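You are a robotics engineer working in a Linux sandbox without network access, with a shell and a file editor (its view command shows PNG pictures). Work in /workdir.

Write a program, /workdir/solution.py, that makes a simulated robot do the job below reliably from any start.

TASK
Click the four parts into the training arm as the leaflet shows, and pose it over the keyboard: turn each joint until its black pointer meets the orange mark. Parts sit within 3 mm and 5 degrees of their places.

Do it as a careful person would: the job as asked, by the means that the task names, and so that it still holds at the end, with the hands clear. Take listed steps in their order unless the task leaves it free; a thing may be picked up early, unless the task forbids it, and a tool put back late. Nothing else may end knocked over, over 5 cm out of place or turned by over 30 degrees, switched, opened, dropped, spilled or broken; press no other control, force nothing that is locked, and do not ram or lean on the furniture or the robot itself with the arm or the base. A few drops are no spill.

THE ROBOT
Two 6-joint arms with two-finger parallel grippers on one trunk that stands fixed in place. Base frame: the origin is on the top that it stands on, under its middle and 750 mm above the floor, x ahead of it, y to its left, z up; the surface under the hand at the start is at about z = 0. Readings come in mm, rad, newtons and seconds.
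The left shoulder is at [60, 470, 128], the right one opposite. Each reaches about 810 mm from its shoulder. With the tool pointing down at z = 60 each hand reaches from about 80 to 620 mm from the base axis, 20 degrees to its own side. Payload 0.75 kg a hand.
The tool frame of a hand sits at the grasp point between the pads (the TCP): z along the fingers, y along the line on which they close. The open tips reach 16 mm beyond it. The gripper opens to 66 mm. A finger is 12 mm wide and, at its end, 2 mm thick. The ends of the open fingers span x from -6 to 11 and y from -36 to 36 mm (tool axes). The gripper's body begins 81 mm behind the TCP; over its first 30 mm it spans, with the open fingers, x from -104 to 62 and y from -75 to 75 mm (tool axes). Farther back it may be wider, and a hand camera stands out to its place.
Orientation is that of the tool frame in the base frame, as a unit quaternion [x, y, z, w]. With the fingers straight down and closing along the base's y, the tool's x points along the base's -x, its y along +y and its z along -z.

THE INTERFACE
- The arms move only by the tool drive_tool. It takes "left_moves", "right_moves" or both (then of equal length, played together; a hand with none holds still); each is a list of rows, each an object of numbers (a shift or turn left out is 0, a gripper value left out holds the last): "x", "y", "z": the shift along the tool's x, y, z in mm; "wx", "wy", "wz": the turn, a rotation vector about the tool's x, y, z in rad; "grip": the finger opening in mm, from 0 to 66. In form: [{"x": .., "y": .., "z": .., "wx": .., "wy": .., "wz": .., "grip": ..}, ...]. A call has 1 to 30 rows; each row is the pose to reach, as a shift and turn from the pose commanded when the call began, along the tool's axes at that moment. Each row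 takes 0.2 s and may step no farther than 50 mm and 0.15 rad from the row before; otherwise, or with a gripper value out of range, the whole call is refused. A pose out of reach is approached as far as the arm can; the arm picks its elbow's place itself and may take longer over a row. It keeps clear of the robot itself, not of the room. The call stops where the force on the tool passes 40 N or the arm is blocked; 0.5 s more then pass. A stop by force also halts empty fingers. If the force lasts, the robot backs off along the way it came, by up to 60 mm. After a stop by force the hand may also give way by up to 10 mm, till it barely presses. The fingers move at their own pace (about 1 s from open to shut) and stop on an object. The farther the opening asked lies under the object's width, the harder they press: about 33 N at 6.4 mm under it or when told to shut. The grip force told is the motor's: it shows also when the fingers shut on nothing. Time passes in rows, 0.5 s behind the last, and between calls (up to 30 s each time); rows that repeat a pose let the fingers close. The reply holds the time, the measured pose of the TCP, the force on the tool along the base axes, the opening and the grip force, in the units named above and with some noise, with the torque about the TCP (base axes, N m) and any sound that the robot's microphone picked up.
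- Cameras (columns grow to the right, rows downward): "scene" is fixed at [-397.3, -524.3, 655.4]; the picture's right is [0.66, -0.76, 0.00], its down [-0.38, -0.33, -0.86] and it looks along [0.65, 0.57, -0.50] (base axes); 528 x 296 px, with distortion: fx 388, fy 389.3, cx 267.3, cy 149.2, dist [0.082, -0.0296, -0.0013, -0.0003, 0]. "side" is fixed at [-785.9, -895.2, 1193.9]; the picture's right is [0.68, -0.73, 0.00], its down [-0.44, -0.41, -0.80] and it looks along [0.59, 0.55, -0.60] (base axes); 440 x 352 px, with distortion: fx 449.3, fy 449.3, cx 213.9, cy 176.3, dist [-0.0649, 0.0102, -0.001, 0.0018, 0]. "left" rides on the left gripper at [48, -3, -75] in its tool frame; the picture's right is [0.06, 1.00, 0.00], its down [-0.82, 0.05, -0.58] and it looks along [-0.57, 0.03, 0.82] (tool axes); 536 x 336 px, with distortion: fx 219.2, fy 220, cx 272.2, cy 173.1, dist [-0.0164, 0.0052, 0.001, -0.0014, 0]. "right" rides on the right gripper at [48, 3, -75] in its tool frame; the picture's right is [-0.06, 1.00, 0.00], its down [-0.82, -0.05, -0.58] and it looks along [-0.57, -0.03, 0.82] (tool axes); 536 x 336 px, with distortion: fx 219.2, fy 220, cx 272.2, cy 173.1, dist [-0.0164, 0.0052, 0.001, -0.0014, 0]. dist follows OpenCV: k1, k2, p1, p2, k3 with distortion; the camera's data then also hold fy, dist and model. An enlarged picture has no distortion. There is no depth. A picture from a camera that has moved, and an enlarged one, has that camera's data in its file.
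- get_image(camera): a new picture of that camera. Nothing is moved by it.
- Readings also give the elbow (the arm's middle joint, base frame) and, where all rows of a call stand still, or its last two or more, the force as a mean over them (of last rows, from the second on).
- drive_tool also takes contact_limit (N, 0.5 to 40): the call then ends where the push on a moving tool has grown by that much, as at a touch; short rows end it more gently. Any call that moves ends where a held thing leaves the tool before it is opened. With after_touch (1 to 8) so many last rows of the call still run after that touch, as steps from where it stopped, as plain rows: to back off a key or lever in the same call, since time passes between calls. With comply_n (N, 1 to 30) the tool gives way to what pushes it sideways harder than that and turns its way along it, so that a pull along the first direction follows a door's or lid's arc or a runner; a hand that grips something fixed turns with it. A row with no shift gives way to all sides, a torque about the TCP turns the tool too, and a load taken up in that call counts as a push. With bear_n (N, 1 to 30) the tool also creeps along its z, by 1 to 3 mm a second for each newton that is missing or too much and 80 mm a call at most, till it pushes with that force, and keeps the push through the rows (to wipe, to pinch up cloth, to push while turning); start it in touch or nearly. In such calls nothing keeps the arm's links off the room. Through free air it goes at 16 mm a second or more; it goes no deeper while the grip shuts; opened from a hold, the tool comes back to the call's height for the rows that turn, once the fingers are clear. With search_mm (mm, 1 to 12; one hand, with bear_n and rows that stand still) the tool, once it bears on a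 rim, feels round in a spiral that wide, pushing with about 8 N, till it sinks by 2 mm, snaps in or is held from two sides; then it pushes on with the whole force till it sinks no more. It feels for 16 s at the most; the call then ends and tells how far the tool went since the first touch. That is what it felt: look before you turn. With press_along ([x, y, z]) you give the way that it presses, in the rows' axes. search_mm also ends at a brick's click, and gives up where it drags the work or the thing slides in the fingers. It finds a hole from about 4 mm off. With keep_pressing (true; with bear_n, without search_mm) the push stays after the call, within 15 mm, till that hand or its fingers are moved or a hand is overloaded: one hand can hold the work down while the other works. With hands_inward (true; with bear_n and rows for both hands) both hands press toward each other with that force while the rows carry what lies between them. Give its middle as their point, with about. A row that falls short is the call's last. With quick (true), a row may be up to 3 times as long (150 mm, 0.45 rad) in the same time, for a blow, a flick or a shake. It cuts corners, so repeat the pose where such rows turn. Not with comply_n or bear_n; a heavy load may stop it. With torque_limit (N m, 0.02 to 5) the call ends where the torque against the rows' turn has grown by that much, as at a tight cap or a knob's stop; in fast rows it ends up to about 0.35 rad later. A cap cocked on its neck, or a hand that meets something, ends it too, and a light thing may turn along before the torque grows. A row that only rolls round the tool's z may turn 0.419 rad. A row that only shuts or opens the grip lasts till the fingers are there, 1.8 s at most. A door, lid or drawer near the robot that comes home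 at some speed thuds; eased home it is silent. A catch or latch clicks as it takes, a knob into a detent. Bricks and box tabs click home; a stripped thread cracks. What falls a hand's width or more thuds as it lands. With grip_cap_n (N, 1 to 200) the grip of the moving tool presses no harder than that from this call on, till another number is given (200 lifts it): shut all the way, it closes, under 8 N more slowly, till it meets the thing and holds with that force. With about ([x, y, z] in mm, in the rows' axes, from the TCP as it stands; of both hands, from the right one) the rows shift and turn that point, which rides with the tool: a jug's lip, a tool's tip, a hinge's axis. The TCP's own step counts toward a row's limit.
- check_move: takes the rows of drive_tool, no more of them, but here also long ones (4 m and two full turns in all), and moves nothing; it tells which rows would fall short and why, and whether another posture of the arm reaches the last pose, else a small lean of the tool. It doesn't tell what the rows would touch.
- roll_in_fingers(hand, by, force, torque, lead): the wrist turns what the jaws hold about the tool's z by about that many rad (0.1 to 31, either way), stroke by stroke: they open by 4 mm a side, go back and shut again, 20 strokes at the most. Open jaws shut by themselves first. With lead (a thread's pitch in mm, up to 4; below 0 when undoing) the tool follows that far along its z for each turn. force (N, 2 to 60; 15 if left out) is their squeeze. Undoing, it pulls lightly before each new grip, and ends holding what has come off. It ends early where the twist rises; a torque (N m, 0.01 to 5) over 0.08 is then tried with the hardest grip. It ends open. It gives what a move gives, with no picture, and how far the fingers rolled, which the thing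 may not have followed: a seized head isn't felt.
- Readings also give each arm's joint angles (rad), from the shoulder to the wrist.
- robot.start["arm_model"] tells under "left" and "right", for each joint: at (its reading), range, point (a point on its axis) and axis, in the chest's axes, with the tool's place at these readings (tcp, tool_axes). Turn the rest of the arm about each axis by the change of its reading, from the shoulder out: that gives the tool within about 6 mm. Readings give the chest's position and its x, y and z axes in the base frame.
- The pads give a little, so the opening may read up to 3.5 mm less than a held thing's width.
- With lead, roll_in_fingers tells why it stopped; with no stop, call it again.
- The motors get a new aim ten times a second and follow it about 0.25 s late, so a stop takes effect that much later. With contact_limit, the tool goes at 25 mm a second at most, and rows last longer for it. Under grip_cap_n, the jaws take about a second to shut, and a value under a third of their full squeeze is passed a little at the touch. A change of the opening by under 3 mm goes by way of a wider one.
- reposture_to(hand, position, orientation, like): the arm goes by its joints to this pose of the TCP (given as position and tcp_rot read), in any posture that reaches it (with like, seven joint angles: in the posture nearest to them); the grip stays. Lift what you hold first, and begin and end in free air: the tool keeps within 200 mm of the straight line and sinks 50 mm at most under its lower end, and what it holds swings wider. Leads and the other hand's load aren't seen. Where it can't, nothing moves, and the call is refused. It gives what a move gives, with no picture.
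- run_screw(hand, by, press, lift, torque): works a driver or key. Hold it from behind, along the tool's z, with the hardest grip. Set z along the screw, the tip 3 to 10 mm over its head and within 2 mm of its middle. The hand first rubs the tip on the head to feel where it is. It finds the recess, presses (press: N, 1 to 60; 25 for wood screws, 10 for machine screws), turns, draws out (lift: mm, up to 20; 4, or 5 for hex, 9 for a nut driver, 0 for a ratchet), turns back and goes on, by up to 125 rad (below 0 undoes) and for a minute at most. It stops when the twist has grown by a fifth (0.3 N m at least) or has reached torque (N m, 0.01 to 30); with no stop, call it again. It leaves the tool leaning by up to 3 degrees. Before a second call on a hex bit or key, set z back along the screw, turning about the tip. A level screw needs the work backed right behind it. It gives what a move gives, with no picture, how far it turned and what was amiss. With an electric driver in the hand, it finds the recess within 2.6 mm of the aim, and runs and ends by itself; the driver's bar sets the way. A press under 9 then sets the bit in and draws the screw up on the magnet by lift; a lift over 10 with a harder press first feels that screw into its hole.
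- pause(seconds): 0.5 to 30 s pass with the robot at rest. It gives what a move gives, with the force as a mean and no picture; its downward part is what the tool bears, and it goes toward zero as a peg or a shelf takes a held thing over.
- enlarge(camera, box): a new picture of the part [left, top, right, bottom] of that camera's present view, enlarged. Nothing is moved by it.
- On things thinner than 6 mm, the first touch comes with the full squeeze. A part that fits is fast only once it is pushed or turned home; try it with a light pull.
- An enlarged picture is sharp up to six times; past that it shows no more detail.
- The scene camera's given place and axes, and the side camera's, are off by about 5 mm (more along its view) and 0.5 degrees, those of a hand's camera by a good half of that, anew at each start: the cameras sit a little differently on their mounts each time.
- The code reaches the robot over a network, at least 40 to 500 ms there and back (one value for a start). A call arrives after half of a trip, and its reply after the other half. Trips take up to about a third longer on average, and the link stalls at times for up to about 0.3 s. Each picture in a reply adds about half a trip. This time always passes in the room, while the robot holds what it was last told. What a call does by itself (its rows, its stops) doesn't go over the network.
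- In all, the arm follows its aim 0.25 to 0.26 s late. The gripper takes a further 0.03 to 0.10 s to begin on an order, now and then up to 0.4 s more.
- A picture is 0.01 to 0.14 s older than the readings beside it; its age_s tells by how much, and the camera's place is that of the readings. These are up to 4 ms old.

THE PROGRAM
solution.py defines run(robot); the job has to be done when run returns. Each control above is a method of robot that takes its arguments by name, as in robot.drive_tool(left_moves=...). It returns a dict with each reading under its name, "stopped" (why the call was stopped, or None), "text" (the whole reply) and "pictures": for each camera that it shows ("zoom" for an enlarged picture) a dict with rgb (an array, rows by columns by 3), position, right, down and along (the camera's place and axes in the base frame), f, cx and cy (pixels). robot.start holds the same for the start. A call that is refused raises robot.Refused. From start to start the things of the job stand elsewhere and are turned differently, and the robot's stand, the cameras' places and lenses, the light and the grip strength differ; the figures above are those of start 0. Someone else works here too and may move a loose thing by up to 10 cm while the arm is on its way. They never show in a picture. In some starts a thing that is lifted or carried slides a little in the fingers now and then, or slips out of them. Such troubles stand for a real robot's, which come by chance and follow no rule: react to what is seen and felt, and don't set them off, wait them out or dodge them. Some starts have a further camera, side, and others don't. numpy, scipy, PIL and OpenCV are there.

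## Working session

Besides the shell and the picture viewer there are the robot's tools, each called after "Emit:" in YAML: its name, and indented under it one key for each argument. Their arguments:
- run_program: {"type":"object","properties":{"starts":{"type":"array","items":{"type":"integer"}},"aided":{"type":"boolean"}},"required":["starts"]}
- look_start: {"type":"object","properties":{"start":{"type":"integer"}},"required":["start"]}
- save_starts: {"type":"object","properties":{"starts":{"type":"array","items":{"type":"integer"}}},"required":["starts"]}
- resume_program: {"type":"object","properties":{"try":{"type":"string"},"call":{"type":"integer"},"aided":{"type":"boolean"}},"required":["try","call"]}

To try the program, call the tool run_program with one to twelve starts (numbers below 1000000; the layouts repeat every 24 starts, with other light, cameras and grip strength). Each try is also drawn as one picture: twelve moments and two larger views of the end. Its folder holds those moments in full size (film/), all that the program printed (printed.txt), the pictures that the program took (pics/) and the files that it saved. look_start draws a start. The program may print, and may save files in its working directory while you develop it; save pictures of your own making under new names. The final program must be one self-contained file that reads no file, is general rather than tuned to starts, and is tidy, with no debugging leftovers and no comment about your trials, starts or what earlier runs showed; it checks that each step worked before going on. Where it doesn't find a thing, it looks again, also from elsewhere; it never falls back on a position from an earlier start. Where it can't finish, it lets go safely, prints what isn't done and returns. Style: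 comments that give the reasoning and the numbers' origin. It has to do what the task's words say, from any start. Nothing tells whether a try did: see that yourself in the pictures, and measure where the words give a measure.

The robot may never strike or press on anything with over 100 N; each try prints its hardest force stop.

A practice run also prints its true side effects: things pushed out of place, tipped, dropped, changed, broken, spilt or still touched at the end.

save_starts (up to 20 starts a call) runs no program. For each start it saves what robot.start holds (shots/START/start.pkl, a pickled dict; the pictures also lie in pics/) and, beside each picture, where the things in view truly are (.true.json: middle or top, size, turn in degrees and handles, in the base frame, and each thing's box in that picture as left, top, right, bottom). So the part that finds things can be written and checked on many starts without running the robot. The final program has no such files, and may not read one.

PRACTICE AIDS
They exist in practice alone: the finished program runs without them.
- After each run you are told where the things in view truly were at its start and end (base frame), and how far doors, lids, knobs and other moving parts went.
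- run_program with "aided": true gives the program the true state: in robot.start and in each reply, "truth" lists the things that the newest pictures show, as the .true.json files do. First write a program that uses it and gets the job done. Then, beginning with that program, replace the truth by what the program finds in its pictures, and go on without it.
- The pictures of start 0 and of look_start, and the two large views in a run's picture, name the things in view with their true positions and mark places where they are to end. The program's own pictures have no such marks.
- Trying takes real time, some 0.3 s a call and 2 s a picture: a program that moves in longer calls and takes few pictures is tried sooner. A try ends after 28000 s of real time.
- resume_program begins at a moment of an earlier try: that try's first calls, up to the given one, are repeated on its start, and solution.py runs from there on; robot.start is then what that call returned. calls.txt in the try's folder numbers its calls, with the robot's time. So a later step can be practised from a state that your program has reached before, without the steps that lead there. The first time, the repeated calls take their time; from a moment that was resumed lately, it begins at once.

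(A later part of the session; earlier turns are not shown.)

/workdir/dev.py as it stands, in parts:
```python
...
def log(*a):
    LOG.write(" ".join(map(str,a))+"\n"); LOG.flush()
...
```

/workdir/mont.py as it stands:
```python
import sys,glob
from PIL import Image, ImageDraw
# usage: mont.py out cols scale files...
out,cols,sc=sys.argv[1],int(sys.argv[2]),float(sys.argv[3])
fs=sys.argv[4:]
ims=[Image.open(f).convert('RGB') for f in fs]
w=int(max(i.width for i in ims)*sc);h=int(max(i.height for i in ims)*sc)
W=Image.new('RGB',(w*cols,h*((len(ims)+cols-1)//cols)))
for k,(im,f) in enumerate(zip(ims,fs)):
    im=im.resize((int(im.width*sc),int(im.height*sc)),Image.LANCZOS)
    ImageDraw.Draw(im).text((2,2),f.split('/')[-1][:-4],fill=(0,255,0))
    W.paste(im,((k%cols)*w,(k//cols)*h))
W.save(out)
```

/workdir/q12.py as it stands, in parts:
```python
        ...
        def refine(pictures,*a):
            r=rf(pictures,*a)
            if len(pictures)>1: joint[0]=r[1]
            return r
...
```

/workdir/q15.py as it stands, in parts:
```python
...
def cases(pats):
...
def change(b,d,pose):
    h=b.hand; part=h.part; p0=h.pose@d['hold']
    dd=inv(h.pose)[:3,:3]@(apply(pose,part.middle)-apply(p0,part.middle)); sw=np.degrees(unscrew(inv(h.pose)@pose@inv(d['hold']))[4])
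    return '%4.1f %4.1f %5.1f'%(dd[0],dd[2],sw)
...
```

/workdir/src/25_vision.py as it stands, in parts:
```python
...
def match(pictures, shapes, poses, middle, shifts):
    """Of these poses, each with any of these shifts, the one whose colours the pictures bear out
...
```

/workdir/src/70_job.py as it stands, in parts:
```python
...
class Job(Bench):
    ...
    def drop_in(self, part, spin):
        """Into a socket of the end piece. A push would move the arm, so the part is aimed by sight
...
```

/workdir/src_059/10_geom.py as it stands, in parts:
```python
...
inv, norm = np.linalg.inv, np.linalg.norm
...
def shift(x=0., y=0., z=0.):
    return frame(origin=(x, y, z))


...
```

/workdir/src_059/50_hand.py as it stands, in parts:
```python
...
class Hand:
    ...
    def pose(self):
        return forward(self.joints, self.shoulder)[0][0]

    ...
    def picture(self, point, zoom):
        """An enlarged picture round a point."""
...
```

```bash
cd /workdir; cat dev.py x7.py oj.py q15.py q16.py sl.sh odd.sh
```

```text
import pickle,time,os
from PIL import Image
np.set_printoptions(precision=1,suppress=True,linewidth=170)
TRUTH={}
LOG=open('log.txt','w')
def log(*a):
    LOG.write(" ".join(map(str,a))+"\n"); LOG.flush()
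def draw(P,things,sc=1):
    im=cv2.resize(np.uint8(P.rgb),None,fx=sc,fy=sc,interpolation=cv2.INTER_CUBIC)
    for shapes,pose in things:
        for s in shapes:
            if not s.colour: continue
            X,out=P.outline(s,pose)
            if not len(X): continue
            ok=P.visible(apply(pose,X),things,s); px=P.project(apply(pose,X))[ok]
            for u in px: cv2.circle(im,tuple(int(k) for k in np.round(((u+.5)*sc-.5)*16)),11,(0,255,255),-1,cv2.LINE_AA,4)
    return im
NFIT=[0]; NCALL=[0]; NOW=[0]
_fit=fit
def fit(scene,start,spread,reaches=(12,6,3,2),centre=None):
    import sys
    x,sh=_fit(scene,start,spread,reaches,centre); NFIT[0]+=1
    f=sys._getframe(1); who=f.f_code.co_name
    while who in('refine','fit_part','<genexpr>','<listcomp>','<lambda>'): f=f.f_back; who=f.f_code.co_name
    V=scene(x)[-4:]
    Image.fromarray(np.hstack([np.pad(draw(p,t),((0,336-p.rgb.shape[0]),(0,0),(0,0))) for p,t in V])).save('f%03d_%s.jpg'%(NFIT[0],who),quality=88)
    y=np.array(x)
    if len(y)==6: y[3:]=np.degrees(y[3:])
    log('  f%03d %s %.2f'%(NFIT[0],who,sh),np.round(y[14:] if len(y)>14 else y,2).tolist(),[p.number for p,_ in V])
    return x,sh
_pi=Picture.__init__; NPIC=[0]; PICS=[]
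def _p(self,shot,hand):
    _pi(self,shot,hand); NPIC[0]+=1; self.number=NPIC[0]
    if KEEP: pickle.dump(dict(shot=shot,read=hand.read,opening=hand.opening,shoulder=hand.shoulder,told=hand.told_shoulder,offsets=hand.offsets,mount=hand.mount,hold=hand.hold,gains=hand.gains,name=hand.name),open('p%03d.pkl'%self.number,'wb'))
Picture.__init__=_p; KEEP=True
class Spy:
    def __init__(s,robot): s.r=robot; s.start=robot.start; s.Refused=robot.Refused; s.take(robot.start)
    def take(s,r):
        for t in r.get('truth') or []: TRUTH[t['name']]=t
        NOW[0]=r.get('time_s',NOW[0])
        for l in r.get('text','').split('\n'):
            if 'heard' in l: log('   ** t%.1f'%NOW[0],l)
        if r.get('stopped'): log('   ** t%.1f stopped'%NOW[0],r['stopped'])
    def __getattr__(s,k):
        def call(**a):
            NCALL[0]+=1; r=getattr(s.r,k)(**a); s.take(r); return r
        return call
def tr(*names):
    return ' '.join('%s %s%s'%(t['name'].split()[-1],t['centre'] if 'now' not in t else '',[t[k] for k in ('yaw','tilt','now') if k in t]) for t in TRUTH.values() if any(n in t['name'] for n in names))
def show(v):
    if isinstance(v,Part): return v.name.split()[0]
    if isinstance(v,np.ndarray) and v.shape==(4,4): return '%s y%.1f t%.1f'%(v[:3,3],heading(v),np.degrees(np.arccos(np.clip(v[2,2],-1,1))))
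    if isinstance(v,(np.ndarray,)): return str(v) if v.size<8 else '..'
    if isinstance(v,(list,tuple)): return '('+', '.join(map(show,v))+')' if len(v)<5 else '..'
    if isinstance(v,(float,np.floating)): return '%.2f'%v
    return str(v) if isinstance(v,(int,str,bool,np.bool_,np.integer,type(None))) else '.'
def trace(cls,name,after=None):
    f=getattr(cls,name)
    def g(self,*a,**k):
        c0=NCALL[0]
        try: r=f(self,*a,**k)
        except Stuck as e:
            log('%s%s c%d-%d t%.0f STUCK %s'%(name,show(a),c0,NCALL[0],NOW[0],e)); raise
        if name=='change_to' and c0==NCALL[0]: return r
        log('%s%s c%d-%d t%.0f ->'%(name,show(a),c0,NCALL[0],NOW[0]),show(r),after(self,*a) if after else '')
        return r
    setattr(cls,name,g)
trace(Bench,'get_bearings',lambda b:'%s %s marks %s | %s'%(show(b.plate),b.angles,b.marks,tr('training')))
trace(Bench,'rough_angles'); trace(Bench,'read_mark'); trace(Bench,'likely_places')
trace(Bench,'see_arm',lambda b:'%s | %s'%(b.angles,tr('training')))
trace(Bench,'survey',lambda b:show(b.rack))
trace(Bench,'identify',lambda b,p,_:'%s | %s'%(show(p.pose),tr(p.name)))
_fs=find_slab
def find_slab(*a):
    r=_fs(*a); log('  slab',show(r)); return r
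for n in ('swing','plan','get_at','covered','change_to','calibrate_right','pick','put','press_in','drop_in','inspect','free_hand','press_home','persist','release','set_down','recover'):
    trace(Job,n,lambda b,*a:'hand %s g%.1f'%(show(b.hand.pose),b.hand.opening))
trace(Job,'check_hold',lambda b:show(b.hand.hold))

def state(b):
    h=b.left
    return dict(cal=(h.shoulder,h.offsets,h.mount),gains=h.gains,b={k:getattr(b,k) for k in ('plate','site','angles','marks','rack','end')},parts=[{k:getattr(p,k) for k in ('pose','lost','seated','clicked')} for p in b.parts])
def checkpoint(cls,name):
    f=getattr(cls,name)
    def g(self,*a,**k):
        if not self.hand.part and self.marks is not None: pickle.dump(state(self),open('state%d.pkl'%NCALL[0],'wb'))
        return f(self,*a,**k)
    setattr(cls,name,g)
for n in ('get_at','bring','turn_to_mark','press_home','inspect','see_arm'): checkpoint(Job,n)
def restore(robot,run,call):
    import glob
    d=pickle.load(open(glob.glob('/workdir/runs/%s/state%d.pkl'%(run,call))[0],'rb')); NCALL[0]=call
    robot=Spy(robot); s0=pickle.load(open('/workdir/shots/%d/start.pkl'%int(run.split('start')[1]),'rb')) if 'arm_model' not in robot.start else None
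    if s0: robot.start=dict(robot.start,arm_model=s0['arm_model'])
    if 'left_position' not in robot.start: robot.start=dict(robot.start,**{k:v for k,v in robot.pause(seconds=.5).items() if k.startswith(('left','right','chest'))})
    b=Job(robot); b.hand.shoulder,b.hand.offsets,b.hand.mount=d['cal']; b.site=d['b']['plate']; b.__dict__.update(d['b']); b.hand.spare=0.; b.hand.gains=d.get('gains',np.ones(3))
    for p,v in zip(b.parts,d['parts']): p.__dict__.update(v)
    return b
_run=run
def run(robot):
    t0=time.time(); global print
    _print=print; print=log
    try: _run(Spy(robot))
    finally: print=_print; log('real %.0f s'%(time.time()-t0),tr('training','radio','battery','lamp','stylus'))
_drive=Hand.drive
def _d(self,joints,grip=None,**o):
    q0=self.joints; r=_drive(self,joints,grip,**o); goal=forward(np.array(joints)[-1],self.shoulder)[0][0]; mm,deg=apart(self.pose,goal)
    if not o and (mm>20 or deg>4): log('   !! c%d short %.0f mm %.1f deg; q0'%(NCALL[0],mm,deg),np.round(q0,2).tolist(),'goal',np.round(np.array(joints)[-1],2).tolist(),'now',np.round(self.joints,2).tolist(),r['text'].split('time_s')[0][:300].replace('\n',' '))
    return r
Hand.drive=_d
trace(Bench,'see_plate',lambda b:show(b.plate))
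_lower=Hand.lower
def _l(self,point,goal,within=1.,step=3.):
    rows=[]; line=self.line
    def spy(*a,**k):
        r=line(*a,**k); rows.append('%s F%s'%(np.round(goal-apply(self.pose,point),1).tolist(),np.round(self.force).astype(int).tolist())); return r
    self.line=spy; m0=goal-apply(self.pose,point)
    try: _lower(self,point,goal,within,step)
    finally:
        del self.line
        if len(rows)>8: log('   ~~ c%d lower'%NCALL[0],np.round(m0,1).tolist(),' '.join(rows),'q',np.round(self.joints,2).tolist())
Hand.lower=_l
_rel=Job.release
def _r(self):
    h=self.hand; p=h.part
    log('   foot',p.name,np.round(apply(inv(self.seat(p)),apply(h.pose,h.hold[:3,3])),2).tolist()); return _rel(self)
Job.release=_r

def _run(robot):
    job=restore(robot.r,RUN,CALL); part=job.parts[WHICH]; h=job.hand
    k,_=job.plan(part,False); job.pick(part,k)
    pose=job.plate@shift(*SPOT)
    tools=[pose@turn('z',y)@inv(h.hold) for y in range(0,360,20)]
    job.go(tools[np.argmax(np.minimum(h.room(tools,job.solids(clutter=True)),30)-norm((inverse(tools,h.shoulder)-h.joints)*JOINT_REACH,axis=1)/200)])
    h.fingers(50); part.pose,part.lost,h.part=h.pose@h.hold,True,None
    try: job.persist(job.click_in,part); job.see_arm(); job.turn_to_mark(3); print("Done.")
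    except Stuck as e: print("Not done",e)
"offline job from a checkpoint"
from vl import *
def job(run,call,at=None):
    run='/workdir/runs/'+run
    d=ld(run+'/state%d.pkl'%call); p=ld(run+'/p001.pkl')
    b=Job.__new__(Job); b.parts=kit(); b.overview=[]; b.site=d['b']['plate']; b.__dict__.update(d['b'])
    for q,v in zip(b.parts,d['parts']): q.__dict__.update(v)
    h=b.hand=Hand.__new__(Hand); h.shoulder,h.offsets,h.mount=d['cal']; h.told_shoulder=p['told']; h.read=p['read']; h.opening=66; h.part=h.hold=None; h.rng=np.random.default_rng(0); h.foot=[Solid("foot", shift(60,470)@turn("x",90), (-r, 0, -r), (r, top, r), drum=True) for r, top in ((108, 88), (68, 198))]
    o=b.other=Hand.__new__(Hand); o.shoulder=o.told_shoulder=shift(60,-470,128); o.offsets=np.zeros(6); o.read=pointing((170,-400,300),0)
    b.left,b.right=h,o; h.spare=o.spare=0.; h.gains=o.gains=np.ones(3); o.part=o.hold=None; o.opening=66; o.mount=h.mount; o.rng=h.rng; o.foot=[Solid('foot', shift(60,-470)@turn('x',90), (-r, 0, -r), (r, top, r), drum=True) for r, top in ((108, 88), (68, 198))]
    return b
def pics(b,run,ns):
    P=[]; h=FH(b.hand.mount); h.told_shoulder=b.hand.told_shoulder
    for n in ns:
        d=ld('/workdir/runs/%s/p%03d.pkl'%(run,n)); h.shoulder,h.offsets,h.mount,h.opening=d['shoulder'],d['offsets'],d['mount'],d['opening']
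        h.joints=inverse(d['read'],h.told_shoulder)[0]+h.offsets
        p=Picture(d['shot'],h); p.raw=d['shot']['rgb']; p.hold=d['hold']; P.append(p)
    return P
import re,json
def surveyed(run,k=0):
    "bench as after the k-th survey, and the true places in the calibrated frame"
    L=open('/workdir/runs/%s/log.txt'%run).read(); num=lambda s:np.array(re.findall(r'-?\d+\.?\d*',s),float)
    g=re.search(r'get_bearings\(\).*None (\[.*?\]) y(\S+) t0.0 (\[.*?\])',L)
    n=int(re.findall(r'f\d+ survey .* (\d+)\]\n',L)[k]); r=re.findall(r'survey\(\).*None (\[.*?\]) y(\S+)',L)[k]
    p=ld('/workdir/runs/%s/p%03d.pkl'%(run,n))
    b=Job.__new__(Job); b.parts=kit(); b.plate=shift(*num(g[1]))@turn('z',float(g[2])); b.site=b.plate; b.set_angles(num(g[3])); b.rack=shift(*num(r[0]))@turn('z',float(r[1]))
    h=b.hand=Hand.__new__(Hand); h.shoulder,h.offsets,h.mount=p['shoulder'],p['offsets'],p['mount']; h.told_shoulder=p['told']; h.read=p['read']; h.opening=66; h.part=h.hold=None
    o=b.other=Hand.__new__(Hand); o.shoulder=o.told_shoulder=shift(60,-470,128); o.offsets=np.zeros(6); o.read=pointing((170,-400,300),0)
    b.overview=pics(b,run,range(n-5,n+1)); T={}
    for f in glob.glob('/workdir/shots/%d/pics/*.true.json'%{4:28}.get(int(run.split('start')[1])%24,int(run.split('start')[1])%24)):
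        for t in json.load(open(f))['things']: T[t['name']]=np.array(t['centre'])
    y0=min((160,210,260),key=lambda y:abs(y-b.plate[1,3]))
    return b,{k:apply(b.plate,v-[170,y0,0]) for k,v in T.items()}
# replay check_hold on all logged hold pictures: variants
from oj import *
import os
def cases(pats):
  for pat in pats:
    for run in sorted(glob.glob('/workdir/runs/'+pat+'*')):
        run=os.path.basename(run)
        if not os.path.exists('runs/%s/log.txt'%run): continue
        L=open('runs/%s/log.txt'%run).read().split('\n'); name=None; seen=set(); star=''
        st=sorted(int(re.findall(r'state(\d+)',f)[0]) for f in glob.glob('runs/%s/state*.pkl'%run))
        if not st: continue
        for i,l in enumerate(L):
            m=re.match(r"plan\((\w+)[,)].*? ?c(\d+)-",l)
            if m: name=m[1]; call=int(m[2]); k=0; star=''
            if re.match(r'(press_in|drop_in).*STUCK',l): star='*'
            m=re.match(r'  f\d+ check_hold (\S+) .* \[(\d+)\]$',l)
            if m and int(m[2]) not in seen and name and any(s<=call for s in st):
                n=int(m[2]); seen.add(n); k+=1
                b=job(run,max(s for s in st if s<=call)); part=[p for p in b.parts if p.name.split()[0]==name][0]
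                d=ld('runs/%s/p%03d.pkl'%(run,n)); h=b.hand
                if d.get('name','left')!='left': continue
                h.read=d['read']; h.opening=h.width=d['opening']; h.part=part; h.hold=d['hold']; h.gains=d.get('gains',np.ones(3))
                h.picture=lambda *a: Picture(d['shot'],h)
                yield run,n,name,str(k)+star,b,d
def change(b,d,pose):
    h=b.hand; part=h.part; p0=h.pose@d['hold']
    dd=inv(h.pose)[:3,:3]@(apply(pose,part.middle)-apply(p0,part.middle)); sw=np.degrees(unscrew(inv(h.pose)@pose@inv(d['hold']))[4])
    return '%4.1f %4.1f %5.1f'%(dd[0],dd[2],sw)
if __name__=='__main__':
  for run,n,name,k,b,d in cases(sys.argv[2:]):
    if name!=sys.argv[1]: continue
    h=b.hand; part=h.part; pose=h.pose@h.hold; pads=h.pose@shift(z=10); P=h.picture(); P.riders=P.riders[:1]; out=[]
    lid=[Shape(patch(0,0,24.4,13.3,35.9),'black')] if name=='battery' else []
    for shapes,spread in ((part.shapes,(1,1,.3,1,1,1)),(part.shapes,(5,1,5,1,8,1)),(part.shapes+lid,(1,1,.3,1,1,1)),(part.shapes+lid,(2,1,6,1,1,1)),(part.shapes+lid,(5,1,5,1,8,1)))[0 if lid else 2:]:
        p,s=b.refine([P],part.name,shapes,pose,pads,spread); out.append('%.2f %s'%(s,change(b,d,p)))
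    print(run.replace('start',''),n,k,' | '.join(out))
from q15 import *
R={}
for run,n,name,k,b,d in cases(sys.argv[2:]):
    if name not in sys.argv[1]: continue
    h=b.hand; part=h.part; h.pushed='*' in k; b.check_hold(); o=change(b,d,h.pose@h.hold); v=np.array(o.split(),float); R[name]=R.get(name,0)+1
    if norm(v[:2])>1.2 or abs(v[2])>1.2: print(run.replace('start',''),n,name,k,o,'g',np.round(-h.pose[2,[0,2]],2))
print(R)
#!/bin/bash
grep -v "^  f[0-9]* \(fitted\|best_fit\|see_end\|check_hold\|see_plate\|fit_angles\|survey\|inspect\)\|slab\|^see_plate\|^recover\|^free_hand\|^release\|^covered.*False\|heard: click\|^see_arm" /workdir/runs/$1*/log.txt | sed 's/leaflet \[[^]]*\]\[[^]]*\]//; s/ stopped stopped in row/ row/; s/ hand \[.*//' | cut -c1-${2:-170} | head -${3:-50}
#!/bin/bash
for r in /workdir/runs/$1*; do echo "== $(basename $r) snaps $(grep -c 'heard: snap' $r/log.txt) $(grep -h '^Done\|^Not done' $r/log.txt | cut -c1-40) $(tail -1 $r/log.txt | cut -c1-11) swings $(grep -c ^swing $r/log.txt) surveys $(grep -c ^survey $r/log.txt)"
grep -h '!!\|STUCK\|stopped\|-> False\|thud\|^put\|inspect.*None' $r/log.txt | grep -v "it sank and bears" | sed 's/ hand \[.*//' | cut -c1-${2:-150} | head -${3:-12}; done
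```

```bash
cd /workdir; cat runs/064_start2029/log.txt | cut -c1-220 | sed -n 1,140p
```

```text
plan(stylus, False) c308-308 t680 -> (1513, None) hand [371.3 366.5 298.5] y104.6 t153.5 g66.0
  f001 pick 1.00 [-1.12, 0.46, -0.02, -0.01, 0.02, 0.03] [1]
  f002 check_hold 0.79 [-0.14, -0.08, 0.09, 0.93, 0.07, -0.05] [2]
  f003 best_fit 0.63 [0.1, -0.08, 0.0, -0.29, 0.0, 0.05] [2]
  f004 best_fit 0.64 [0.11, -0.08, 2.98, -0.3, 0.01, 0.05] [2]
  f005 best_fit 0.63 [0.13, -0.07, 5.96, -0.31, 0.01, 0.05] [2]
  f006 best_fit 0.17 [0.07, -0.3, 3.24, -0.22, -0.06, 0.08] [2]
check_hold() c322-323 t708 -> None [ 3.1  0.3 79.7] y149.4 t179.3
pick(stylus, 1513) c308-323 t708 -> True hand [359.8  53.4 170.8] y180.0 t179.6 g13.6
   ** t716.3 heard: click, click
  f007 fitted 0.01 [-0.21, -0.27, -0.04, 0.02, 0.0, 0.0] [3, 4]
  f008 fitted 0.02 [-0.0, -0.0, -0.0, 0.0, 0.0, -0.0] [3]
  f009 fitted 0.00 [0.0, 0.0, 0.0, 0.0, 0.0, 0.0] [4]
  f010 fitted 0.37 [4.58, -4.15, -1.5, 5.28, 0.9, 0.17] [3, 4]
  f011 fitted 0.35 [-0.03, -0.01, -0.01, 0.0, 0.0, -0.0] [3]
  f012 fitted 0.44 [0.08, -0.0, 0.01, -0.0, -0.0, 0.0] [4]
identify(stylus, [476.5 201.8 119. ]) c326-331 t728 -> False [518.9 182.1  71.3] y145.2 t39.9 | stylus [390.0, 130.0, 6.0][47.0, 86]
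  slab ([255.  60.   0.] y-3.0 t0.0, 0.45)
  f013 survey 0.89 [1.47, -1.49, 0.01, -0.0, -0.02, -0.35] [9, 10, 11, 12]
survey() c331-352 t779 -> None [256.4  58.4   0. ] y-3.4 t0.0
likely_places(stylus) c352-352 t779 -> ([366. 156.  20.], [321. 138.  95.]) 
  f014 fitted 0.13 [-1.97, 1.26, 1.05, 0.1, -0.19, 0.2] [13, 14]
  f015 fitted 0.10 [0.03, 0.02, 0.01, 0.0, -0.0, -0.0] [13]
  f016 fitted 0.13 [0.01, 0.01, 0.01, -0.0, -0.0, -0.0] [14]
  f017 fitted 0.84 [-0.09, 1.22, -0.61, -1.83, -2.49, 3.07] [13, 14]
  f018 fitted 0.83 [0.04, 0.02, -0.0, -0.0, -0.0, 0.0] [13]
  f019 fitted 0.91 [0.07, 0.09, 0.07, -0.0, -0.0, 0.0] [14]
  f020 best_fit 0.92 [-0.46, 0.06, 0.34, 3.12, 1.57, 2.38] [13, 14, 15]
  f021 best_fit 0.94 [0.01, -0.06, -0.08, 0.0, 0.0, -0.0] [13]
  f022 best_fit 0.96 [0.11, 0.09, 0.12, -0.0, -0.0, 0.0] [14]
  f023 best_fit 0.95 [-0.04, 0.01, -0.03, 0.0, 0.0, 0.0] [15]
  f024 best_fit 0.92 [-0.46, 0.06, 0.34, 3.12, 1.57, 2.38] [13, 14, 15]
  f025 best_fit 0.94 [0.01, -0.06, -0.08, 0.0, 0.0, -0.0] [13]
  f026 best_fit 0.96 [0.11, 0.09, 0.12, -0.0, -0.0, 0.0] [14]
  f027 best_fit 0.95 [-0.04, 0.01, -0.03, 0.0, 0.0, 0.0] [15]
  f028 best_fit 0.92 [-0.46, 0.06, 0.34, 3.12, 1.57, 2.38] [13, 14, 15]
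  f029 best_fit 0.94 [0.01, -0.06, -0.08, 0.0, 0.0, -0.0] [13]
  f030 best_fit 0.96 [0.11, 0.09, 0.12, -0.0, -0.0, 0.0] [14]
  f031 best_fit 0.95 [-0.04, 0.01, -0.03, 0.0, 0.0, 0.0] [15]
identify(stylus, [366. 156.  20.]) c352-359 t808 -> True [428.2 109.6   2.7] y137.5 t85.8 | stylus [390.0, 130.0, 6.0][47.0, 86]
covered(stylus) c359-359 t808 -> False hand [376.5 338.3 145.7] y90.5 t133.7 g65.7
plan(stylus, False) c359-359 t808 -> (39, [182.1 374.4   3.2] y17.5 t85.8) hand [376.5 338.3 145.7] y90.5 t133.7 g65.7
  f032 pick 0.99 [-0.03, 0.3, -0.04, 0.03, 0.05, -0.1] [16]
  f033 check_hold 0.91 [-0.49, 0.06, 0.03, -0.17, 0.01, -0.17] [17]
  f034 best_fit 0.92 [0.27, -0.19, 0.31, 0.01, 0.0, 0.2] [17]
  f035 best_fit 0.91 [0.28, -0.2, 3.28, 0.01, -0.01, 0.2] [17]
  f036 best_fit 0.90 [0.28, -0.21, 6.23, -0.01, -0.03, 0.19] [17]
  f037 best_fit 0.38 [0.01, -0.03, 3.79, 0.0, 0.02, -0.26] [17]
check_hold() c370-371 t839 -> None [-67.2   0.3  16.7] y1.1 t94.9
pick(stylus, 39) c359-371 t839 -> True hand [375.4 158.6  79.8] y137.3 t178.5 g13.7
  f038 check_hold 0.90 [0.12, 0.06, 0.01, -0.18, -0.01, -0.08] [18]
  f039 best_fit 0.91 [0.08, -0.04, -0.14, -0.01, 0.0, 0.08] [18]
  f040 best_fit 0.92 [0.07, -0.04, 2.81, -0.01, 0.0, 0.07] [18]
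  f041 best_fit 0.93 [0.05, -0.05, 5.74, -0.02, -0.0, 0.07] [18]
  f042 best_fit 0.94 [0.03, -0.06, 8.62, -0.02, 0.0, 0.06] [18]
check_hold() c373-374 t847 -> None [-67.1   0.5  16.7] y3.1 t94.9
   foot stylus [-279.59, 157.17, -79.54]
release() c377-379 t858 -> None hand [239.5 397.   78.5] y16.8 t178.2 g23.7
put([182.1 374.4   3.2] y17.5 t85.8) c371-379 t858 -> None hand [239.5 397.   78.5] y16.8 t178.2 g23.7
  f043 fitted 0.04 [-1.79, -0.07, -0.25, 0.05, 0.17, -0.24] [19, 20]
  f044 fitted 0.00 [0.0, 0.0, -0.0, 0.0, -0.0, -0.0] [19]
  f045 fitted 0.19 [-0.02, 0.01, -0.0, 0.0, 0.0, -0.0] [20]
  f046 fitted 0.92 [1.4, -0.13, 0.06, -0.36, 0.98, 5.02] [19, 20]
  f047 fitted 0.93 [-0.04, -0.0, 0.01, -0.0, -0.0, 0.0] [19]
  f048 fitted 0.91 [0.07, -0.01, 0.03, -0.0, 0.0, -0.0] [20]
  f049 best_fit 0.93 [0.11, -0.12, -0.09, 2.21, 0.75, 0.01] [19, 20, 21]
  f050 best_fit 0.94 [-0.1, 0.03, -0.01, -0.0, 0.0, 0.0] [19]
  f051 best_fit 0.91 [0.04, 0.06, 0.06, -0.0, 0.0, -0.0] [20]
  f052 best_fit 0.95 [0.07, -0.14, -0.01, 0.0, -0.0, -0.0] [21]
  f053 best_fit 0.93 [0.11, -0.12, -0.09, 2.21, 0.75, 0.01] [19, 20, 21]
  f054 best_fit 0.94 [-0.1, 0.03, -0.01, -0.0, 0.0, 0.0] [19]
  f055 best_fit 0.91 [0.04, 0.06, 0.06, -0.0, 0.0, -0.0] [20]
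  f056 best_fit 0.95 [0.07, -0.14, -0.01, 0.0, -0.0, -0.0] [21]
  f057 best_fit 0.93 [0.11, -0.12, -0.09, 2.21, 0.75, 0.01] [19, 20, 21]
  f058 best_fit 0.94 [-0.1, 0.03, -0.01, -0.0, 0.0, 0.0] [19]
  f059 best_fit 0.91 [0.04, 0.06, 0.06, -0.0, 0.0, -0.0] [20]
  f060 best_fit 0.95 [0.07, -0.14, -0.01, 0.0, -0.0, -0.0] [21]
identify(stylus, [251.  395.9   8.9]) c379-389 t890 -> True [181.3 374.4   4.7] y16.9 t87.1 | stylus [222.0, 382.0, 6.0][-73.0, 86]
covered(stylus) c389-389 t890 -> False hand [355.6 455.  110.6] y29.7 t134.0 g66.0
plan(stylus, False) c389-389 t890 -> (1787, None) hand [355.6 455.  110.6] y29.7 t134.0 g66.0
  f061 pick 0.87 [0.3, 0.22, -0.1, 0.01, -0.04, 0.13] [22]
  f062 check_hold 0.87 [-0.39, 0.06, 0.16, 0.3, 0.04, 0.2] [23]
  f063 best_fit 0.84 [-0.07, -0.03, 0.29, 0.02, -0.06, -0.14] [23]
  f064 best_fit 0.33 [0.03, -0.05, 1.0, 0.0, -0.02, -0.14] [23]
  f065 best_fit 0.24 [0.02, -0.08, 2.4, -0.01, 0.01, 0.16] [23]
  f066 best_fit 0.16 [0.02, -0.08, 3.42, -0.02, 0.01, -0.04] [23]
check_hold() c401-402 t921 -> None [-44.1  -0.1  75.3] y-0.1 t144.8
pick(stylus, 1787) c389-402 t921 -> True hand [258.7 400.8  78. ] y16.9 t127.5 g13.8
  f067 see_end 0.91 [-0.42, 0.31, -0.55, 0.0, -1.4, -0.03] [24, 25]
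  f068 check_hold 0.70 [0.02, 0.09, 0.14, -0.1, 0.03, -0.07] [26]
  f069 best_fit 0.76 [0.22, 0.01, -0.71, -0.02, 0.01, -0.01] [26]
  f070 best_fit 0.80 [0.25, 0.03, 2.12, -0.02, 0.01, -0.01] [26]
  f071 best_fit 0.80 [0.29, 0.03, 4.97, -0.03, -0.0, -0.0] [26]
  f072 best_fit 0.51 [0.25, 0.01, 5.93, -0.02, -0.04, -0.0] [26]
check_hold() c407-408 t930 -> None [-44.4  -0.   76.1] y-0.1 t144.8
  f073 see_end 0.95 [-0.18, -0.01, -0.74, 0.0, -0.12, -0.02] [27]
  f074 see_end 0.95 [-0.07, 0.23, -0.14, -0.0, -0.05, -0.04] [28]
   ~~ c435 lower [-0.5, 0.4, 0.1] [-0.4, 0.2, 0.1] F[2, -2, 1] [0.3, -0.3, 1.1] F[3, -2, 1] [0.3, -0.4, 1.1] F[3, -3, 0] [0.4, -0.5, 1.1] F[2, -2, 0] [0.4, -0.5, 1.0] F[-1, 0, -1] [0.5, -0.8, 0.9] F[-1, 0, 0] [0.4, -0.8,
  f075 see_end 0.96 [0.01, -0.23, -0.39, 0.01, 0.01, 0.2] [29]
  f076 see_end 0.97 [-0.2, 0.14, 0.14, -0.01, -0.12, -0.07] [30]
  f077 see_end 0.92 [-0.1, -0.41, 0.31, 0.0, -0.07, -0.05] [31]
  f078 see_end 1.00 [0.13, 0.37, -3.15, -0.0, 0.07, 0.05] [32]
   ~~ c455 lower [0.3, -0.1, -23.2] [-0.9, -0.5, -3.1] F[2, 0, 2] [-1.1, -0.8, 0.5] F[4, 1, 3] [-0.9, -1.3, 1.1] F[4, 0, 1] [-0.9, -2.3, 1.8] F[4, 1, 1] [-0.5, -2.7, 1.9] F[5, 1, 2] [-0.5, -3.3, 2.1] F[4, 2, 1] [-0.3, -3
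  f079 see_end 0.18 [0.0, 0.9, -1.03, -0.01, -0.0, -0.01] [33]
drop_in(stylus, [0. 0. 0.] y0.0 t0.0) c402-456 t996 STUCK the end piece can't be made out
  f080 check_hold 0.57 [-0.02, -0.04, 0.11, 0.24, 0.01, 0.15] [34]
  f081 best_fit 0.61 [0.14, 0.06, -0.57, 0.01, 0.0, 0.01] [34]
  f082 best_fit 0.64 [0.17, 0.08, 2.27, 0.01, -0.01, 0.01] [34]
  f083 best_fit 0.62 [0.2, 0.08, 5.14, 0.01, -0.02, 0.01] [34]
  f084 best_fit 0.53 [0.23, 0.09, 7.98, 0.01, -0.03, 0.01] [34]
  f085 best_fit 0.97 [-0.09, -0.02, 1.04, 0.07, 5.48, 0.06] [34]
  f086 best_fit 0.97 [-0.0, 0.0, -0.0, -0.0, 0.0, -0.0] [34]
check_hold() c458-459 t1000 -> None [-38.   -0.2  81.1] y-0.1 t150.3
  f087 check_hold 0.82 [-0.17, -0.04, 0.05, 0.1, -0.01, 0.07] [35]
  f088 best_fit 0.82 [-0.04, 0.02, 0.13, -0.0, 0.01, -0.02] [35]
  f089 best_fit 0.66 [-0.02, 0.0, 3.08, 0.0, -0.02, 0.0] [35]
  f090 best_fit 0.10 [-0.02, 0.04, 0.98, 0.0, 0.01, -0.03] [35]
  f091 best_fit 0.09 [-0.0, 0.0, 3.01, 0.0, 0.0, -0.01] [35]
  f092 best_fit 0.80 [-0.31, -0.03, 0.32, -0.04, -0.17, -0.02] [35]
  f093 best_fit 0.77 [0.01, -0.0, 0.0, -0.0, 0.0, 0.0] [35]
check_hold() c461-462 t1011 -> None [-38.2  -0.4  81.1] y-0.1 t150.3
put([181.6 374.5   4.5] y16.9 t87.1) c459-462 t1011 STUCK the stylus has shifted too far in the fingers
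set_down() c459-462 t1011 STUCK the stylus has shifted too far in the fingers
  f094 check_hold 0.95 [-0.03, 0.04, 0.08, -0.02, 0.0, 0.0] [36]
  f095 best_fit 0.93 [-0.02, -0.04, -0.02, 0.0, -0.01, 0.01] [36]
  f096 best_fit 0.93 [-0.02, -0.04, 2.98, -0.0, -0.01, 0.01] [36]
  f097 best_fit 0.17 [0.01, -0.03, 1.15, -0.0, -0.0, -0.03] [36]
  f098 best_fit 0.05 [0.01, -0.04, -0.03, -0.01, 0.0, 0.01] [36]
  f099 best_fit 0.94 [-0.11, 0.03, 0.34, -0.0, 0.59, 0.03] [36]
  f100 best_fit 0.94 [0.0, 0.0, -0.0, -0.0, 0.0, 0.0] [36]
check_hold() c464-465 t1015 -> None [-38.2  -0.3  81.2] y-0.1 t150.3
  f101 check_hold 0.81 [-0.03, -0.02, -0.01, 0.03, -0.02, 0.03] [37]
  f102 best_fit 0.81 [-0.0, 0.01, 0.03, -0.01, 0.02, -0.01] [37]
  f103 best_fit 0.80 [-0.0, 0.01, 3.03, -0.0, 0.02, -0.01] [37]
  f104 best_fit 0.12 [0.01, -0.01, 1.3, -0.0, 0.0, -0.05] [37]
  f105 best_fit 0.08 [0.0, -0.0, 3.04, -0.0, 0.0, -0.05] [37]
  f106 best_fit 0.80 [-0.02, -0.01, 0.12, 0.0, 1.25, 0.02] [37]
  f107 best_fit 0.80 [0.0, 0.0, 0.0, 0.0, 0.0, 0.0] [37]
check_hold() c466-467 t1019 -> None [-38.2  -0.4  81.2] y-0.1 t150.3
put([181.6 374.5   4.5] y16.9 t87.1) c465-467 t1019 STUCK the stylus has shifted too far in the fingers
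```

```bash
cd /workdir; cat > q20.py <<'E'
from q15 import *
for run,n,name,k,b,d in cases(sys.argv[2:]):
    if name!=sys.argv[1]: continue
    h=b.hand; part=h.part; pose=h.pose@h.hold; pads=h.pose@shift(z=10); P=h.picture(); P.riders=P.riders[:1]; out=[]
    for spread in ((1,1,.3,1,.2,1),(1,1,1,1,4,1),(5,1,5,1,8,1)):
        p,s=b.refine([P],part.name,part.shapes,pose,pads,spread)
        tip=inv(h.pose)[:3,:3]@(p[:3,3]-pose[:3,3])
        out.append('%.2f %s tip %4.1f %4.1f'%(s,change(b,d,p),tip[0],tip[2]))
    print(run.replace('start',''),n,k,' | '.join(out))
E
python3 q20.py stylus 058 062 064 059 2>&1 | head -70
```

```text
058_2018 17 1 0.75  0.9  0.4   0.0 tip  0.9  0.3 | 0.72  0.3  1.1   5.0 tip  0.6 -5.2 | 0.77 -2.8  5.8  -4.0 tip -3.5 10.8
058_2018 18 2 0.97 -0.1  0.1   0.1 tip -0.1  0.0 | 0.96  0.0  0.0   1.6 tip  0.2 -2.0 | 0.97  0.0  0.0   1.6 tip  0.2 -2.0
058_2018 25 1 0.88  0.4  0.1  -0.0 tip  0.4  0.1 | 0.89  0.4  0.3  -0.8 tip  0.3 -0.8 | 0.89  0.4  0.3  -1.4 tip  0.2 -1.4
058_2018 26 2 0.94 -0.1  0.1  -0.0 tip -0.1  0.1 | 0.94 -0.2  0.5  -0.0 tip -0.2  0.4 | 0.90 -0.2  0.7   0.0 tip -0.2  0.7
058_2018 31 1 0.92  0.7 -0.2  -0.0 tip  0.7 -0.2 | 0.92  0.9 -0.5  -1.8 tip  0.9 -2.8 | 0.92  1.0 -0.6  -2.3 tip  1.0 -3.5
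058_2018 32 2 0.84  0.1 -0.2  -0.0 tip  0.1 -0.2 | 0.93  0.3 -0.6  -2.0 tip  0.4 -3.2 | 0.88  0.5 -0.9  -3.3 tip  0.7 -5.2
058_2018 37 1 0.82  0.4  0.3   0.2 tip  0.6  0.4 | 0.91  0.2  1.0   0.7 tip  0.9  1.5 | 0.92 -0.3  2.0   0.2 tip  0.0  2.2
058_2018 40 2 0.57 -0.1  0.1   0.0 tip -0.1  0.1 | 0.73 -0.5  1.2  -0.1 tip -0.6  1.2 | 0.79 -1.5  3.6  -0.6 tip -2.1  3.2
062_2029 7 1 0.88 -0.4  0.2  -0.0 tip -0.4  0.2 | 0.88 -0.6  0.6  -0.0 tip -0.6  0.6 | 0.88 -0.7  0.8  -0.4 tip -1.2  0.5
062_2029 10 2 0.83 -0.0  0.2  -0.0 tip -0.0  0.2 | 0.88 -0.2  0.5  -0.4 tip -0.7  0.3 | 0.85 -0.1  0.8   0.7 tip  0.7  1.1
064_2029 17 1 0.91 -0.5  0.0   0.0 tip -0.5  0.0 | 0.89 -0.5 -0.1   1.4 tip -0.3  1.7 | 0.90 -0.5 -0.1   1.5 tip -0.3  1.8
064_2029 18 2 0.90  0.1  0.0  -0.0 tip  0.1  0.0 | 0.91  0.1  0.2  -0.8 tip  0.0 -0.8 | 0.90  0.1  0.2  -0.9 tip -0.0 -0.9
064_2029 23 1 0.87 -0.4  0.2   0.0 tip -0.4  0.2 | 0.86 -0.7  0.9  -0.1 tip -0.8  0.8 | 0.86 -1.0  1.6  -0.3 tip -1.3  1.4
064_2029 26 2 0.70  0.0  0.1   0.0 tip  0.0  0.2 | 0.79 -0.4  1.2  -0.1 tip -0.5  1.1 | 0.92  0.3  2.2   5.6 tip  6.3  6.1
064_2029 34 3* 0.57 -0.0  0.1   0.0 tip -0.0  0.1 | 0.94  0.7  1.0   5.5 tip  6.6  4.7 | 0.97  0.5  1.2   5.5 tip  6.4  5.0
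064_2029 35 4* 0.82 -0.2  0.1  -0.0 tip -0.2  0.0 | 0.82 -0.3  0.2  -0.1 tip -0.4  0.1 | 0.80 -0.3  0.3  -0.2 tip -0.5  0.2
064_2029 36 5* 0.95 -0.0  0.1   0.0 tip -0.0  0.1 | 0.95 -0.1  0.2   0.0 tip -0.1  0.2 | 0.94 -0.0  0.4   0.6 tip  0.6  0.7
064_2029 37 6* 0.81 -0.0 -0.0  -0.0 tip -0.1 -0.0 | 0.82 -0.1 -0.1  -0.5 tip -0.7 -0.4 | 0.80  0.2  0.2   1.2 tip  1.5  0.9
064_2029 38 7* 0.94  0.0  0.0   0.0 tip  0.0  0.0 | 0.94 -0.0  0.1  -0.0 tip -0.0  0.1 | 0.94  0.1  0.2   0.8 tip  1.0  0.7
064_2029 39 8* 0.87 -0.0 -0.0  -0.0 tip -0.1 -0.0 | 0.87  0.1 -0.0   0.5 tip  0.7  0.3 | 0.87 -0.1 -0.1  -0.4 tip -0.6 -0.4
064_2029 40 9* 0.92  0.0  0.0   0.0 tip  0.0  0.0 | 0.90 -0.0  0.1  -0.0 tip -0.0  0.1 | 0.91  0.1  0.2   0.7 tip  0.8  0.6
064_2029 41 10* 0.87 -0.0 -0.0  -0.0 tip -0.1 -0.0 | 0.87 -0.1 -0.1  -0.2 tip -0.3 -0.2 | 0.85  0.1  0.0   0.7 tip  0.9  0.4
064_2029 78 1 0.69 -0.1  0.0  -0.1 tip -0.2 -0.0 | 0.86 -0.6  1.1  -1.0 tip -1.7  0.3 | 0.83 -1.0  1.9  -1.2 tip -2.2  1.0
064_2029 81 2 0.44 -0.6  0.0  -0.0 tip -0.6 -0.0 | 0.46 -0.9  0.3  -1.3 tip -2.2 -0.6 | 0.90 -1.1  4.9   6.4 tip  5.8  9.2
064_2029 89 3* 0.39 -0.0  0.0  -0.0 tip -0.0  0.0 | 0.46 -0.7  0.3  -3.5 tip -4.3 -2.4 | 0.97 -0.7  5.4   6.2 tip  5.9  9.5
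064_2029 90 4* 0.86 -0.1  0.0  -0.0 tip -0.2  0.0 | 0.86 -0.2  0.2  -0.1 tip -0.3  0.1 | 0.86 -0.3  0.4  -0.1 tip -0.4  0.4
064_2029 113 1 0.74  0.3  0.0  -0.1 tip  0.3 -0.0 | 0.88 -0.3  1.2  -1.4 tip -1.7  0.2 | 0.89 -0.6  2.0  -1.6 tip -2.2  0.9
064_2029 116 2 0.65  0.1  0.1   0.0 tip  0.1  0.1 | 0.74 -0.5  1.3  -1.4 tip -2.0  0.3 | 0.80 -1.2  3.0  -1.8 tip -3.0  1.7
064_2029 124 3* 0.48 -0.1  0.0  -0.0 tip -0.1  0.0 | 0.40 -0.8  0.7  -2.1 tip -3.0 -0.9 | 0.94 -0.5  4.3   6.4 tip  6.4  8.6
064_2029 125 4* 0.94 -0.1  0.1  -0.0 tip -0.1  0.1 | 0.92 -0.2  0.2  -0.1 tip -0.4  0.1 | 0.94 -0.3  0.3  -0.1 tip -0.4  0.2
064_2029 126 5* 0.88 -0.0  0.0  -0.0 tip -0.0  0.0 | 0.89 -0.1  0.1  -0.1 tip -0.1  0.1 | 0.89 -0.1  0.2   0.1 tip  0.0  0.2
064_2029 127 6* 0.90 -0.0  0.0  -0.0 tip -0.0  0.0 | 0.90 -0.1  0.1  -0.0 tip -0.1  0.1 | 0.90 -0.1  0.2   0.2 tip  0.2  0.3
064_2029 128 7* 0.94 -0.0  0.0  -0.0 tip -0.0  0.0 | 0.94 -0.0  0.1   0.0 tip -0.0  0.1 | 0.94  0.0  0.1   0.3 tip  0.4  0.3
064_2029 129 8* 0.90 -0.0  0.0  -0.0 tip -0.0  0.0 | 0.90 -0.0  0.1   0.1 tip  0.1  0.1 | 0.91  0.1  0.1   0.6 tip  0.8  0.4
064_2029 130 9* 0.91 -0.0  0.0  -0.0 tip -0.0  0.0 | 0.94 -0.0  0.1   0.0 tip -0.0  0.1 | 0.94  0.0  0.1   0.3 tip  0.4  0.3
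064_2029 131 10* 0.92 -0.0  0.0  -0.0 tip -0.0  0.0 | 0.92 -0.0  0.1   0.0 tip  0.0  0.1 | 0.92  0.0  0.1   0.4 tip  0.5  0.3
059_2027 124 1 0.74 -0.2  0.2  -0.0 tip -0.2  0.2 | 0.82 -0.8  1.1   1.1 tip  0.7  1.1 | 0.83 -1.0  1.5   1.3 tip  0.7  1.5
059_2027 127 2 0.78 -0.1  0.1   0.1 tip  0.0  0.1 | 0.87 -0.5  0.8   1.0 tip  0.7  0.8 | 0.86 -0.7  1.1   1.1 tip  0.7  1.1
059_2028 72 1 0.80 -0.3  0.0   0.0 tip -0.2  0.0 | 0.86 -0.6  0.5   0.7 tip  0.3  0.5 | 0.88 -0.7  0.8   0.8 tip  0.4  0.8
059_2028 75 2 0.89 -0.0  0.0   0.1 tip  0.1  0.0 | 0.91 -0.3  0.4   0.6 tip  0.5  0.4 | 0.92 -0.4  0.7   0.7 tip  0.5  0.7
059_2029 66 1 0.77  0.2  0.1   0.1 tip  0.3  0.1 | 0.77 -0.0  0.5   0.4 tip  0.5  0.5 | 0.77 -0.1  0.7   0.5 tip  0.6  0.7
059_2029 69 2 0.89  0.0  0.2  -0.0 tip -0.0  0.2 | 0.91 -0.3  0.8   0.2 tip -0.0  0.8 | 0.91 -0.4  1.0   0.3 tip -0.0  1.0
059_2030 84 1 0.71  0.4  0.2   0.0 tip  0.4  0.2 | 0.77 -0.0  1.0   0.9 tip  1.1  1.0 | 0.77 -0.1  1.2   0.9 tip  1.1  1.2
059_2030 87 2 0.82  0.0  0.1   0.1 tip  0.1  0.1 | 0.83 -0.3  0.7   0.7 tip  0.6  0.7 | 0.83 -0.4  0.9   0.8 tip  0.6  0.9
059_2031 79 1 0.65 -0.4 -0.1   0.1 tip -0.2 -0.1 | 0.78 -1.2  1.3   2.2 tip  1.6  1.5 | 0.79 -1.4  1.5   2.3 tip  1.6  1.8
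059_2031 82 2 0.72  0.0  0.1   0.0 tip  0.1  0.1 | 0.76 -0.9  1.6   1.9 tip  1.6  1.8 | 0.76 -1.1  1.9   2.1 tip  1.6  2.1
059_2032 72 1 0.70 -0.3  0.0   0.1 tip -0.3  0.0 | 0.83 -0.7  0.6   1.0 tip  0.6  0.6 | 0.83 -0.9  0.9   1.2 tip  0.6  0.9
059_2032 75 2 0.84 -0.0  0.0   0.1 tip  0.1  0.0 | 0.92 -0.4  0.6   0.8 tip  0.7  0.6 | 0.92 -0.5  0.8   0.9 tip  0.7  0.7
059_2034 72 1 0.77 -0.0 -0.1   0.1 tip  0.1 -0.1 | 0.85 -0.4  0.6   1.1 tip  1.0  0.6 | 0.86 -0.6  0.9   1.3 tip  1.0  0.8
059_2034 75 2 0.80  0.0  0.0   0.1 tip  0.1  0.0 | 0.87 -0.3  0.6   0.8 tip  0.7  0.6 | 0.88 -0.5  0.9   0.9 tip  0.7  0.8
059_2036 66 1 0.80 -0.4  0.3  -0.0 tip -0.4  0.3 | 0.85 -0.8  1.1   0.6 tip -0.0  1.1 | 0.86 -1.1  1.6   0.8 tip -0.0  1.6
059_2036 69 2 0.78 -0.0  0.1   0.1 tip  0.1  0.1 | 0.85 -0.3  0.6   0.5 tip  0.4  0.6 | 0.85 -0.4  0.8   0.6 tip  0.4  0.8
059_2037 82 1 0.44 -0.2 -0.2   0.1 tip -0.1 -0.2 | 0.80 -0.1  0.1   3.7 tip  4.6 -0.0 | 0.81 -0.1  0.2   3.7 tip  4.6  0.1
059_2037 85 2 0.47  0.6 -0.3   0.2 tip  0.8 -0.3 | 0.97  0.4 -0.1   3.4 tip  4.7 -0.2 | 0.96  0.4 -0.1   3.4 tip  4.7 -0.3
059_2038 76 1 0.82 -0.3 -0.2   0.2 tip -0.1 -0.1 | 0.83 -0.5  0.2   0.8 tip  0.5  0.2 | 0.83 -0.6  0.4   0.9 tip  0.5  0.4
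059_2038 79 2 0.84  0.0  0.1   0.1 tip  0.1  0.1 | 0.85 -0.3  0.6   0.5 tip  0.4  0.6 | 0.85 -0.4  0.8   0.6 tip  0.4  0.8
```

```bash
cd /workdir; python3 - <<'E'
import glob,re
for r in sorted(glob.glob('runs/05[1569]*')+glob.glob('runs/058*')+glob.glob('runs/06[24]*')):
    try: L=open(r+'/log.txt').read().split('\n')
    except: continue
    z=[]
    for l in L:
        m=re.match(r'  f\d+ see_end (\S+) \[(.*?)\] \[(\d+)\]$',l)
        if m: z.append(float(m[2].split(',')[2]))
        if l.startswith('pick'): z=[]
        if l.startswith('drop_in(stylus'): print(r[5:],z,'STUCK' if 'STUCK' in l else '')
E
```

```text
051_start12 [-0.67, 0.03, -0.14, -0.26, -0.14, -0.41, -1.06] 
051_start2000 [0.61, -0.03, 0.17, -0.38, -0.36, -0.03, -0.2] 
051_start2001 [-0.29, -0.03, 0.24, -0.3, 0.2, -0.87, -0.87] 
051_start2002 [0.47, 0.08, -0.19, 0.44, -0.24, -0.14, -0.18] 
051_start2004 [-0.43, -0.17, -0.13, -0.03, 0.11, 0.23, -0.25] 
051_start23 [-0.05, -0.75, 0.31, -0.03, -0.08, 0.23, -0.21] 
051_start61 [-0.23, -0.26, -0.23, 0.17, -0.6, -0.53, 0.26] 
055_start2007 [0.31, -0.12, -0.15, -0.25, 0.33, -0.3, -1.16] 
055_start2009 [-1.06, -0.22, -0.41, -1.03, -0.06, 0.63, -0.02] 
055_start2010 [0.61, -0.08, 0.12, -4.27, -0.11, 0.04, 0.58] 
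055_start2013 [-0.47, 0.24, -0.4, 0.45, -0.22, -1.1, 0.41] 
055_start2014 [-0.06, -0.02, 0.21, -0.2, -0.31, -0.67, -0.03] 
056_start2016 [] STUCK
056_start2017 [0.45, 0.02, -0.23, 0.07, -0.2, -0.02, -0.47] 
056_start2018 [0.12, -0.05, 0.48, -0.28, 0.24, 0.56, 0.71] 
056_start2019 [-0.97, -0.36, 0.53, 0.08, 0.53, -0.12, -0.23] 
056_start2020 [-0.18, -0.36, 0.26, -0.02, -0.05, -0.4, -0.26] 
056_start2021 [0.07, -0.28, 0.3, -0.26, -0.18, -0.97, -0.72] 
056_start2022 [0.03, -0.45, 0.13, -0.16, -0.5, -0.65, -0.5] 
056_start2023 [-0.49, -0.01, -4.65, -0.08, 0.31, -0.16, -0.34] 
056_start2024 [-0.42, -0.43, -0.01, -0.09, -0.03, -0.66, -0.62] 
056_start2025 [-0.32, 0.08, -0.24, 0.28, -0.53, -0.12, -0.98] 
058_start2018 [-0.2, -0.38, 0.83, -0.86, -0.27, -0.36, -0.44] 
059_start2027 [0.23, -0.01, -0.37, 0.29, 0.07, -0.4, 0.53] 
059_start2028 [0.27, -0.24, 0.17, -0.14, -1.15, -0.22, 0.44] 
059_start2029 [0.43, -0.39, 0.0, -0.79, -0.13, -0.31, -0.13] 
059_start2030 [-0.15, -0.24, 0.29, -0.07, -0.13, -0.52, -0.56] 
059_start2031 [-0.23, -0.44, -0.03, -0.61, -0.37, -0.41, 0.01] 
059_start2032 [0.21, -0.37, -0.07, 0.23, 0.05, -0.55, -0.78] 
059_start2034 [-0.15, -0.22, 0.04, -2.69, 0.32, -0.49, 0.06] 
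059_start2036 [-0.79, -0.07, -0.26, 0.11, 0.09, -0.24, 0.17] 
059_start2037 [-0.27, -0.31, -1.8, -2.43, -2.11, 0.15, 0.25] 
059_start2038 [-0.18, 0.32, 0.14, -0.19, -0.21, -0.48, -0.44] 
062_start2029 [-0.51, 0.0, -0.07, -4.77, -4.67, -0.24, -0.26] 
064_start2029 [-0.74, -0.14, -0.39, 0.14, 0.31, -3.15, -1.03] STUCK
064_start2029 [1.4, -0.29, -1.13, -3.63, -8.9, -1.65, 0.0] STUCK
064_start2029 [0.21, -1.38, -0.29, -0.04, -2.56, -2.67, 0.0] STUCK
```

```bash
cd /workdir; python3 mont.py v/a.png 3 1 runs/064_start2029/f062_check_hold.jpg runs/064_start2029/f068_check_hold.jpg runs/064_start2029/f085_best_fit.jpg runs/064_start2029/f075_see_end.jpg runs/064_start2029/f077_see_end.jpg runs/064_start2029/f078_see_end.jpg
```

```text
(no output)
```

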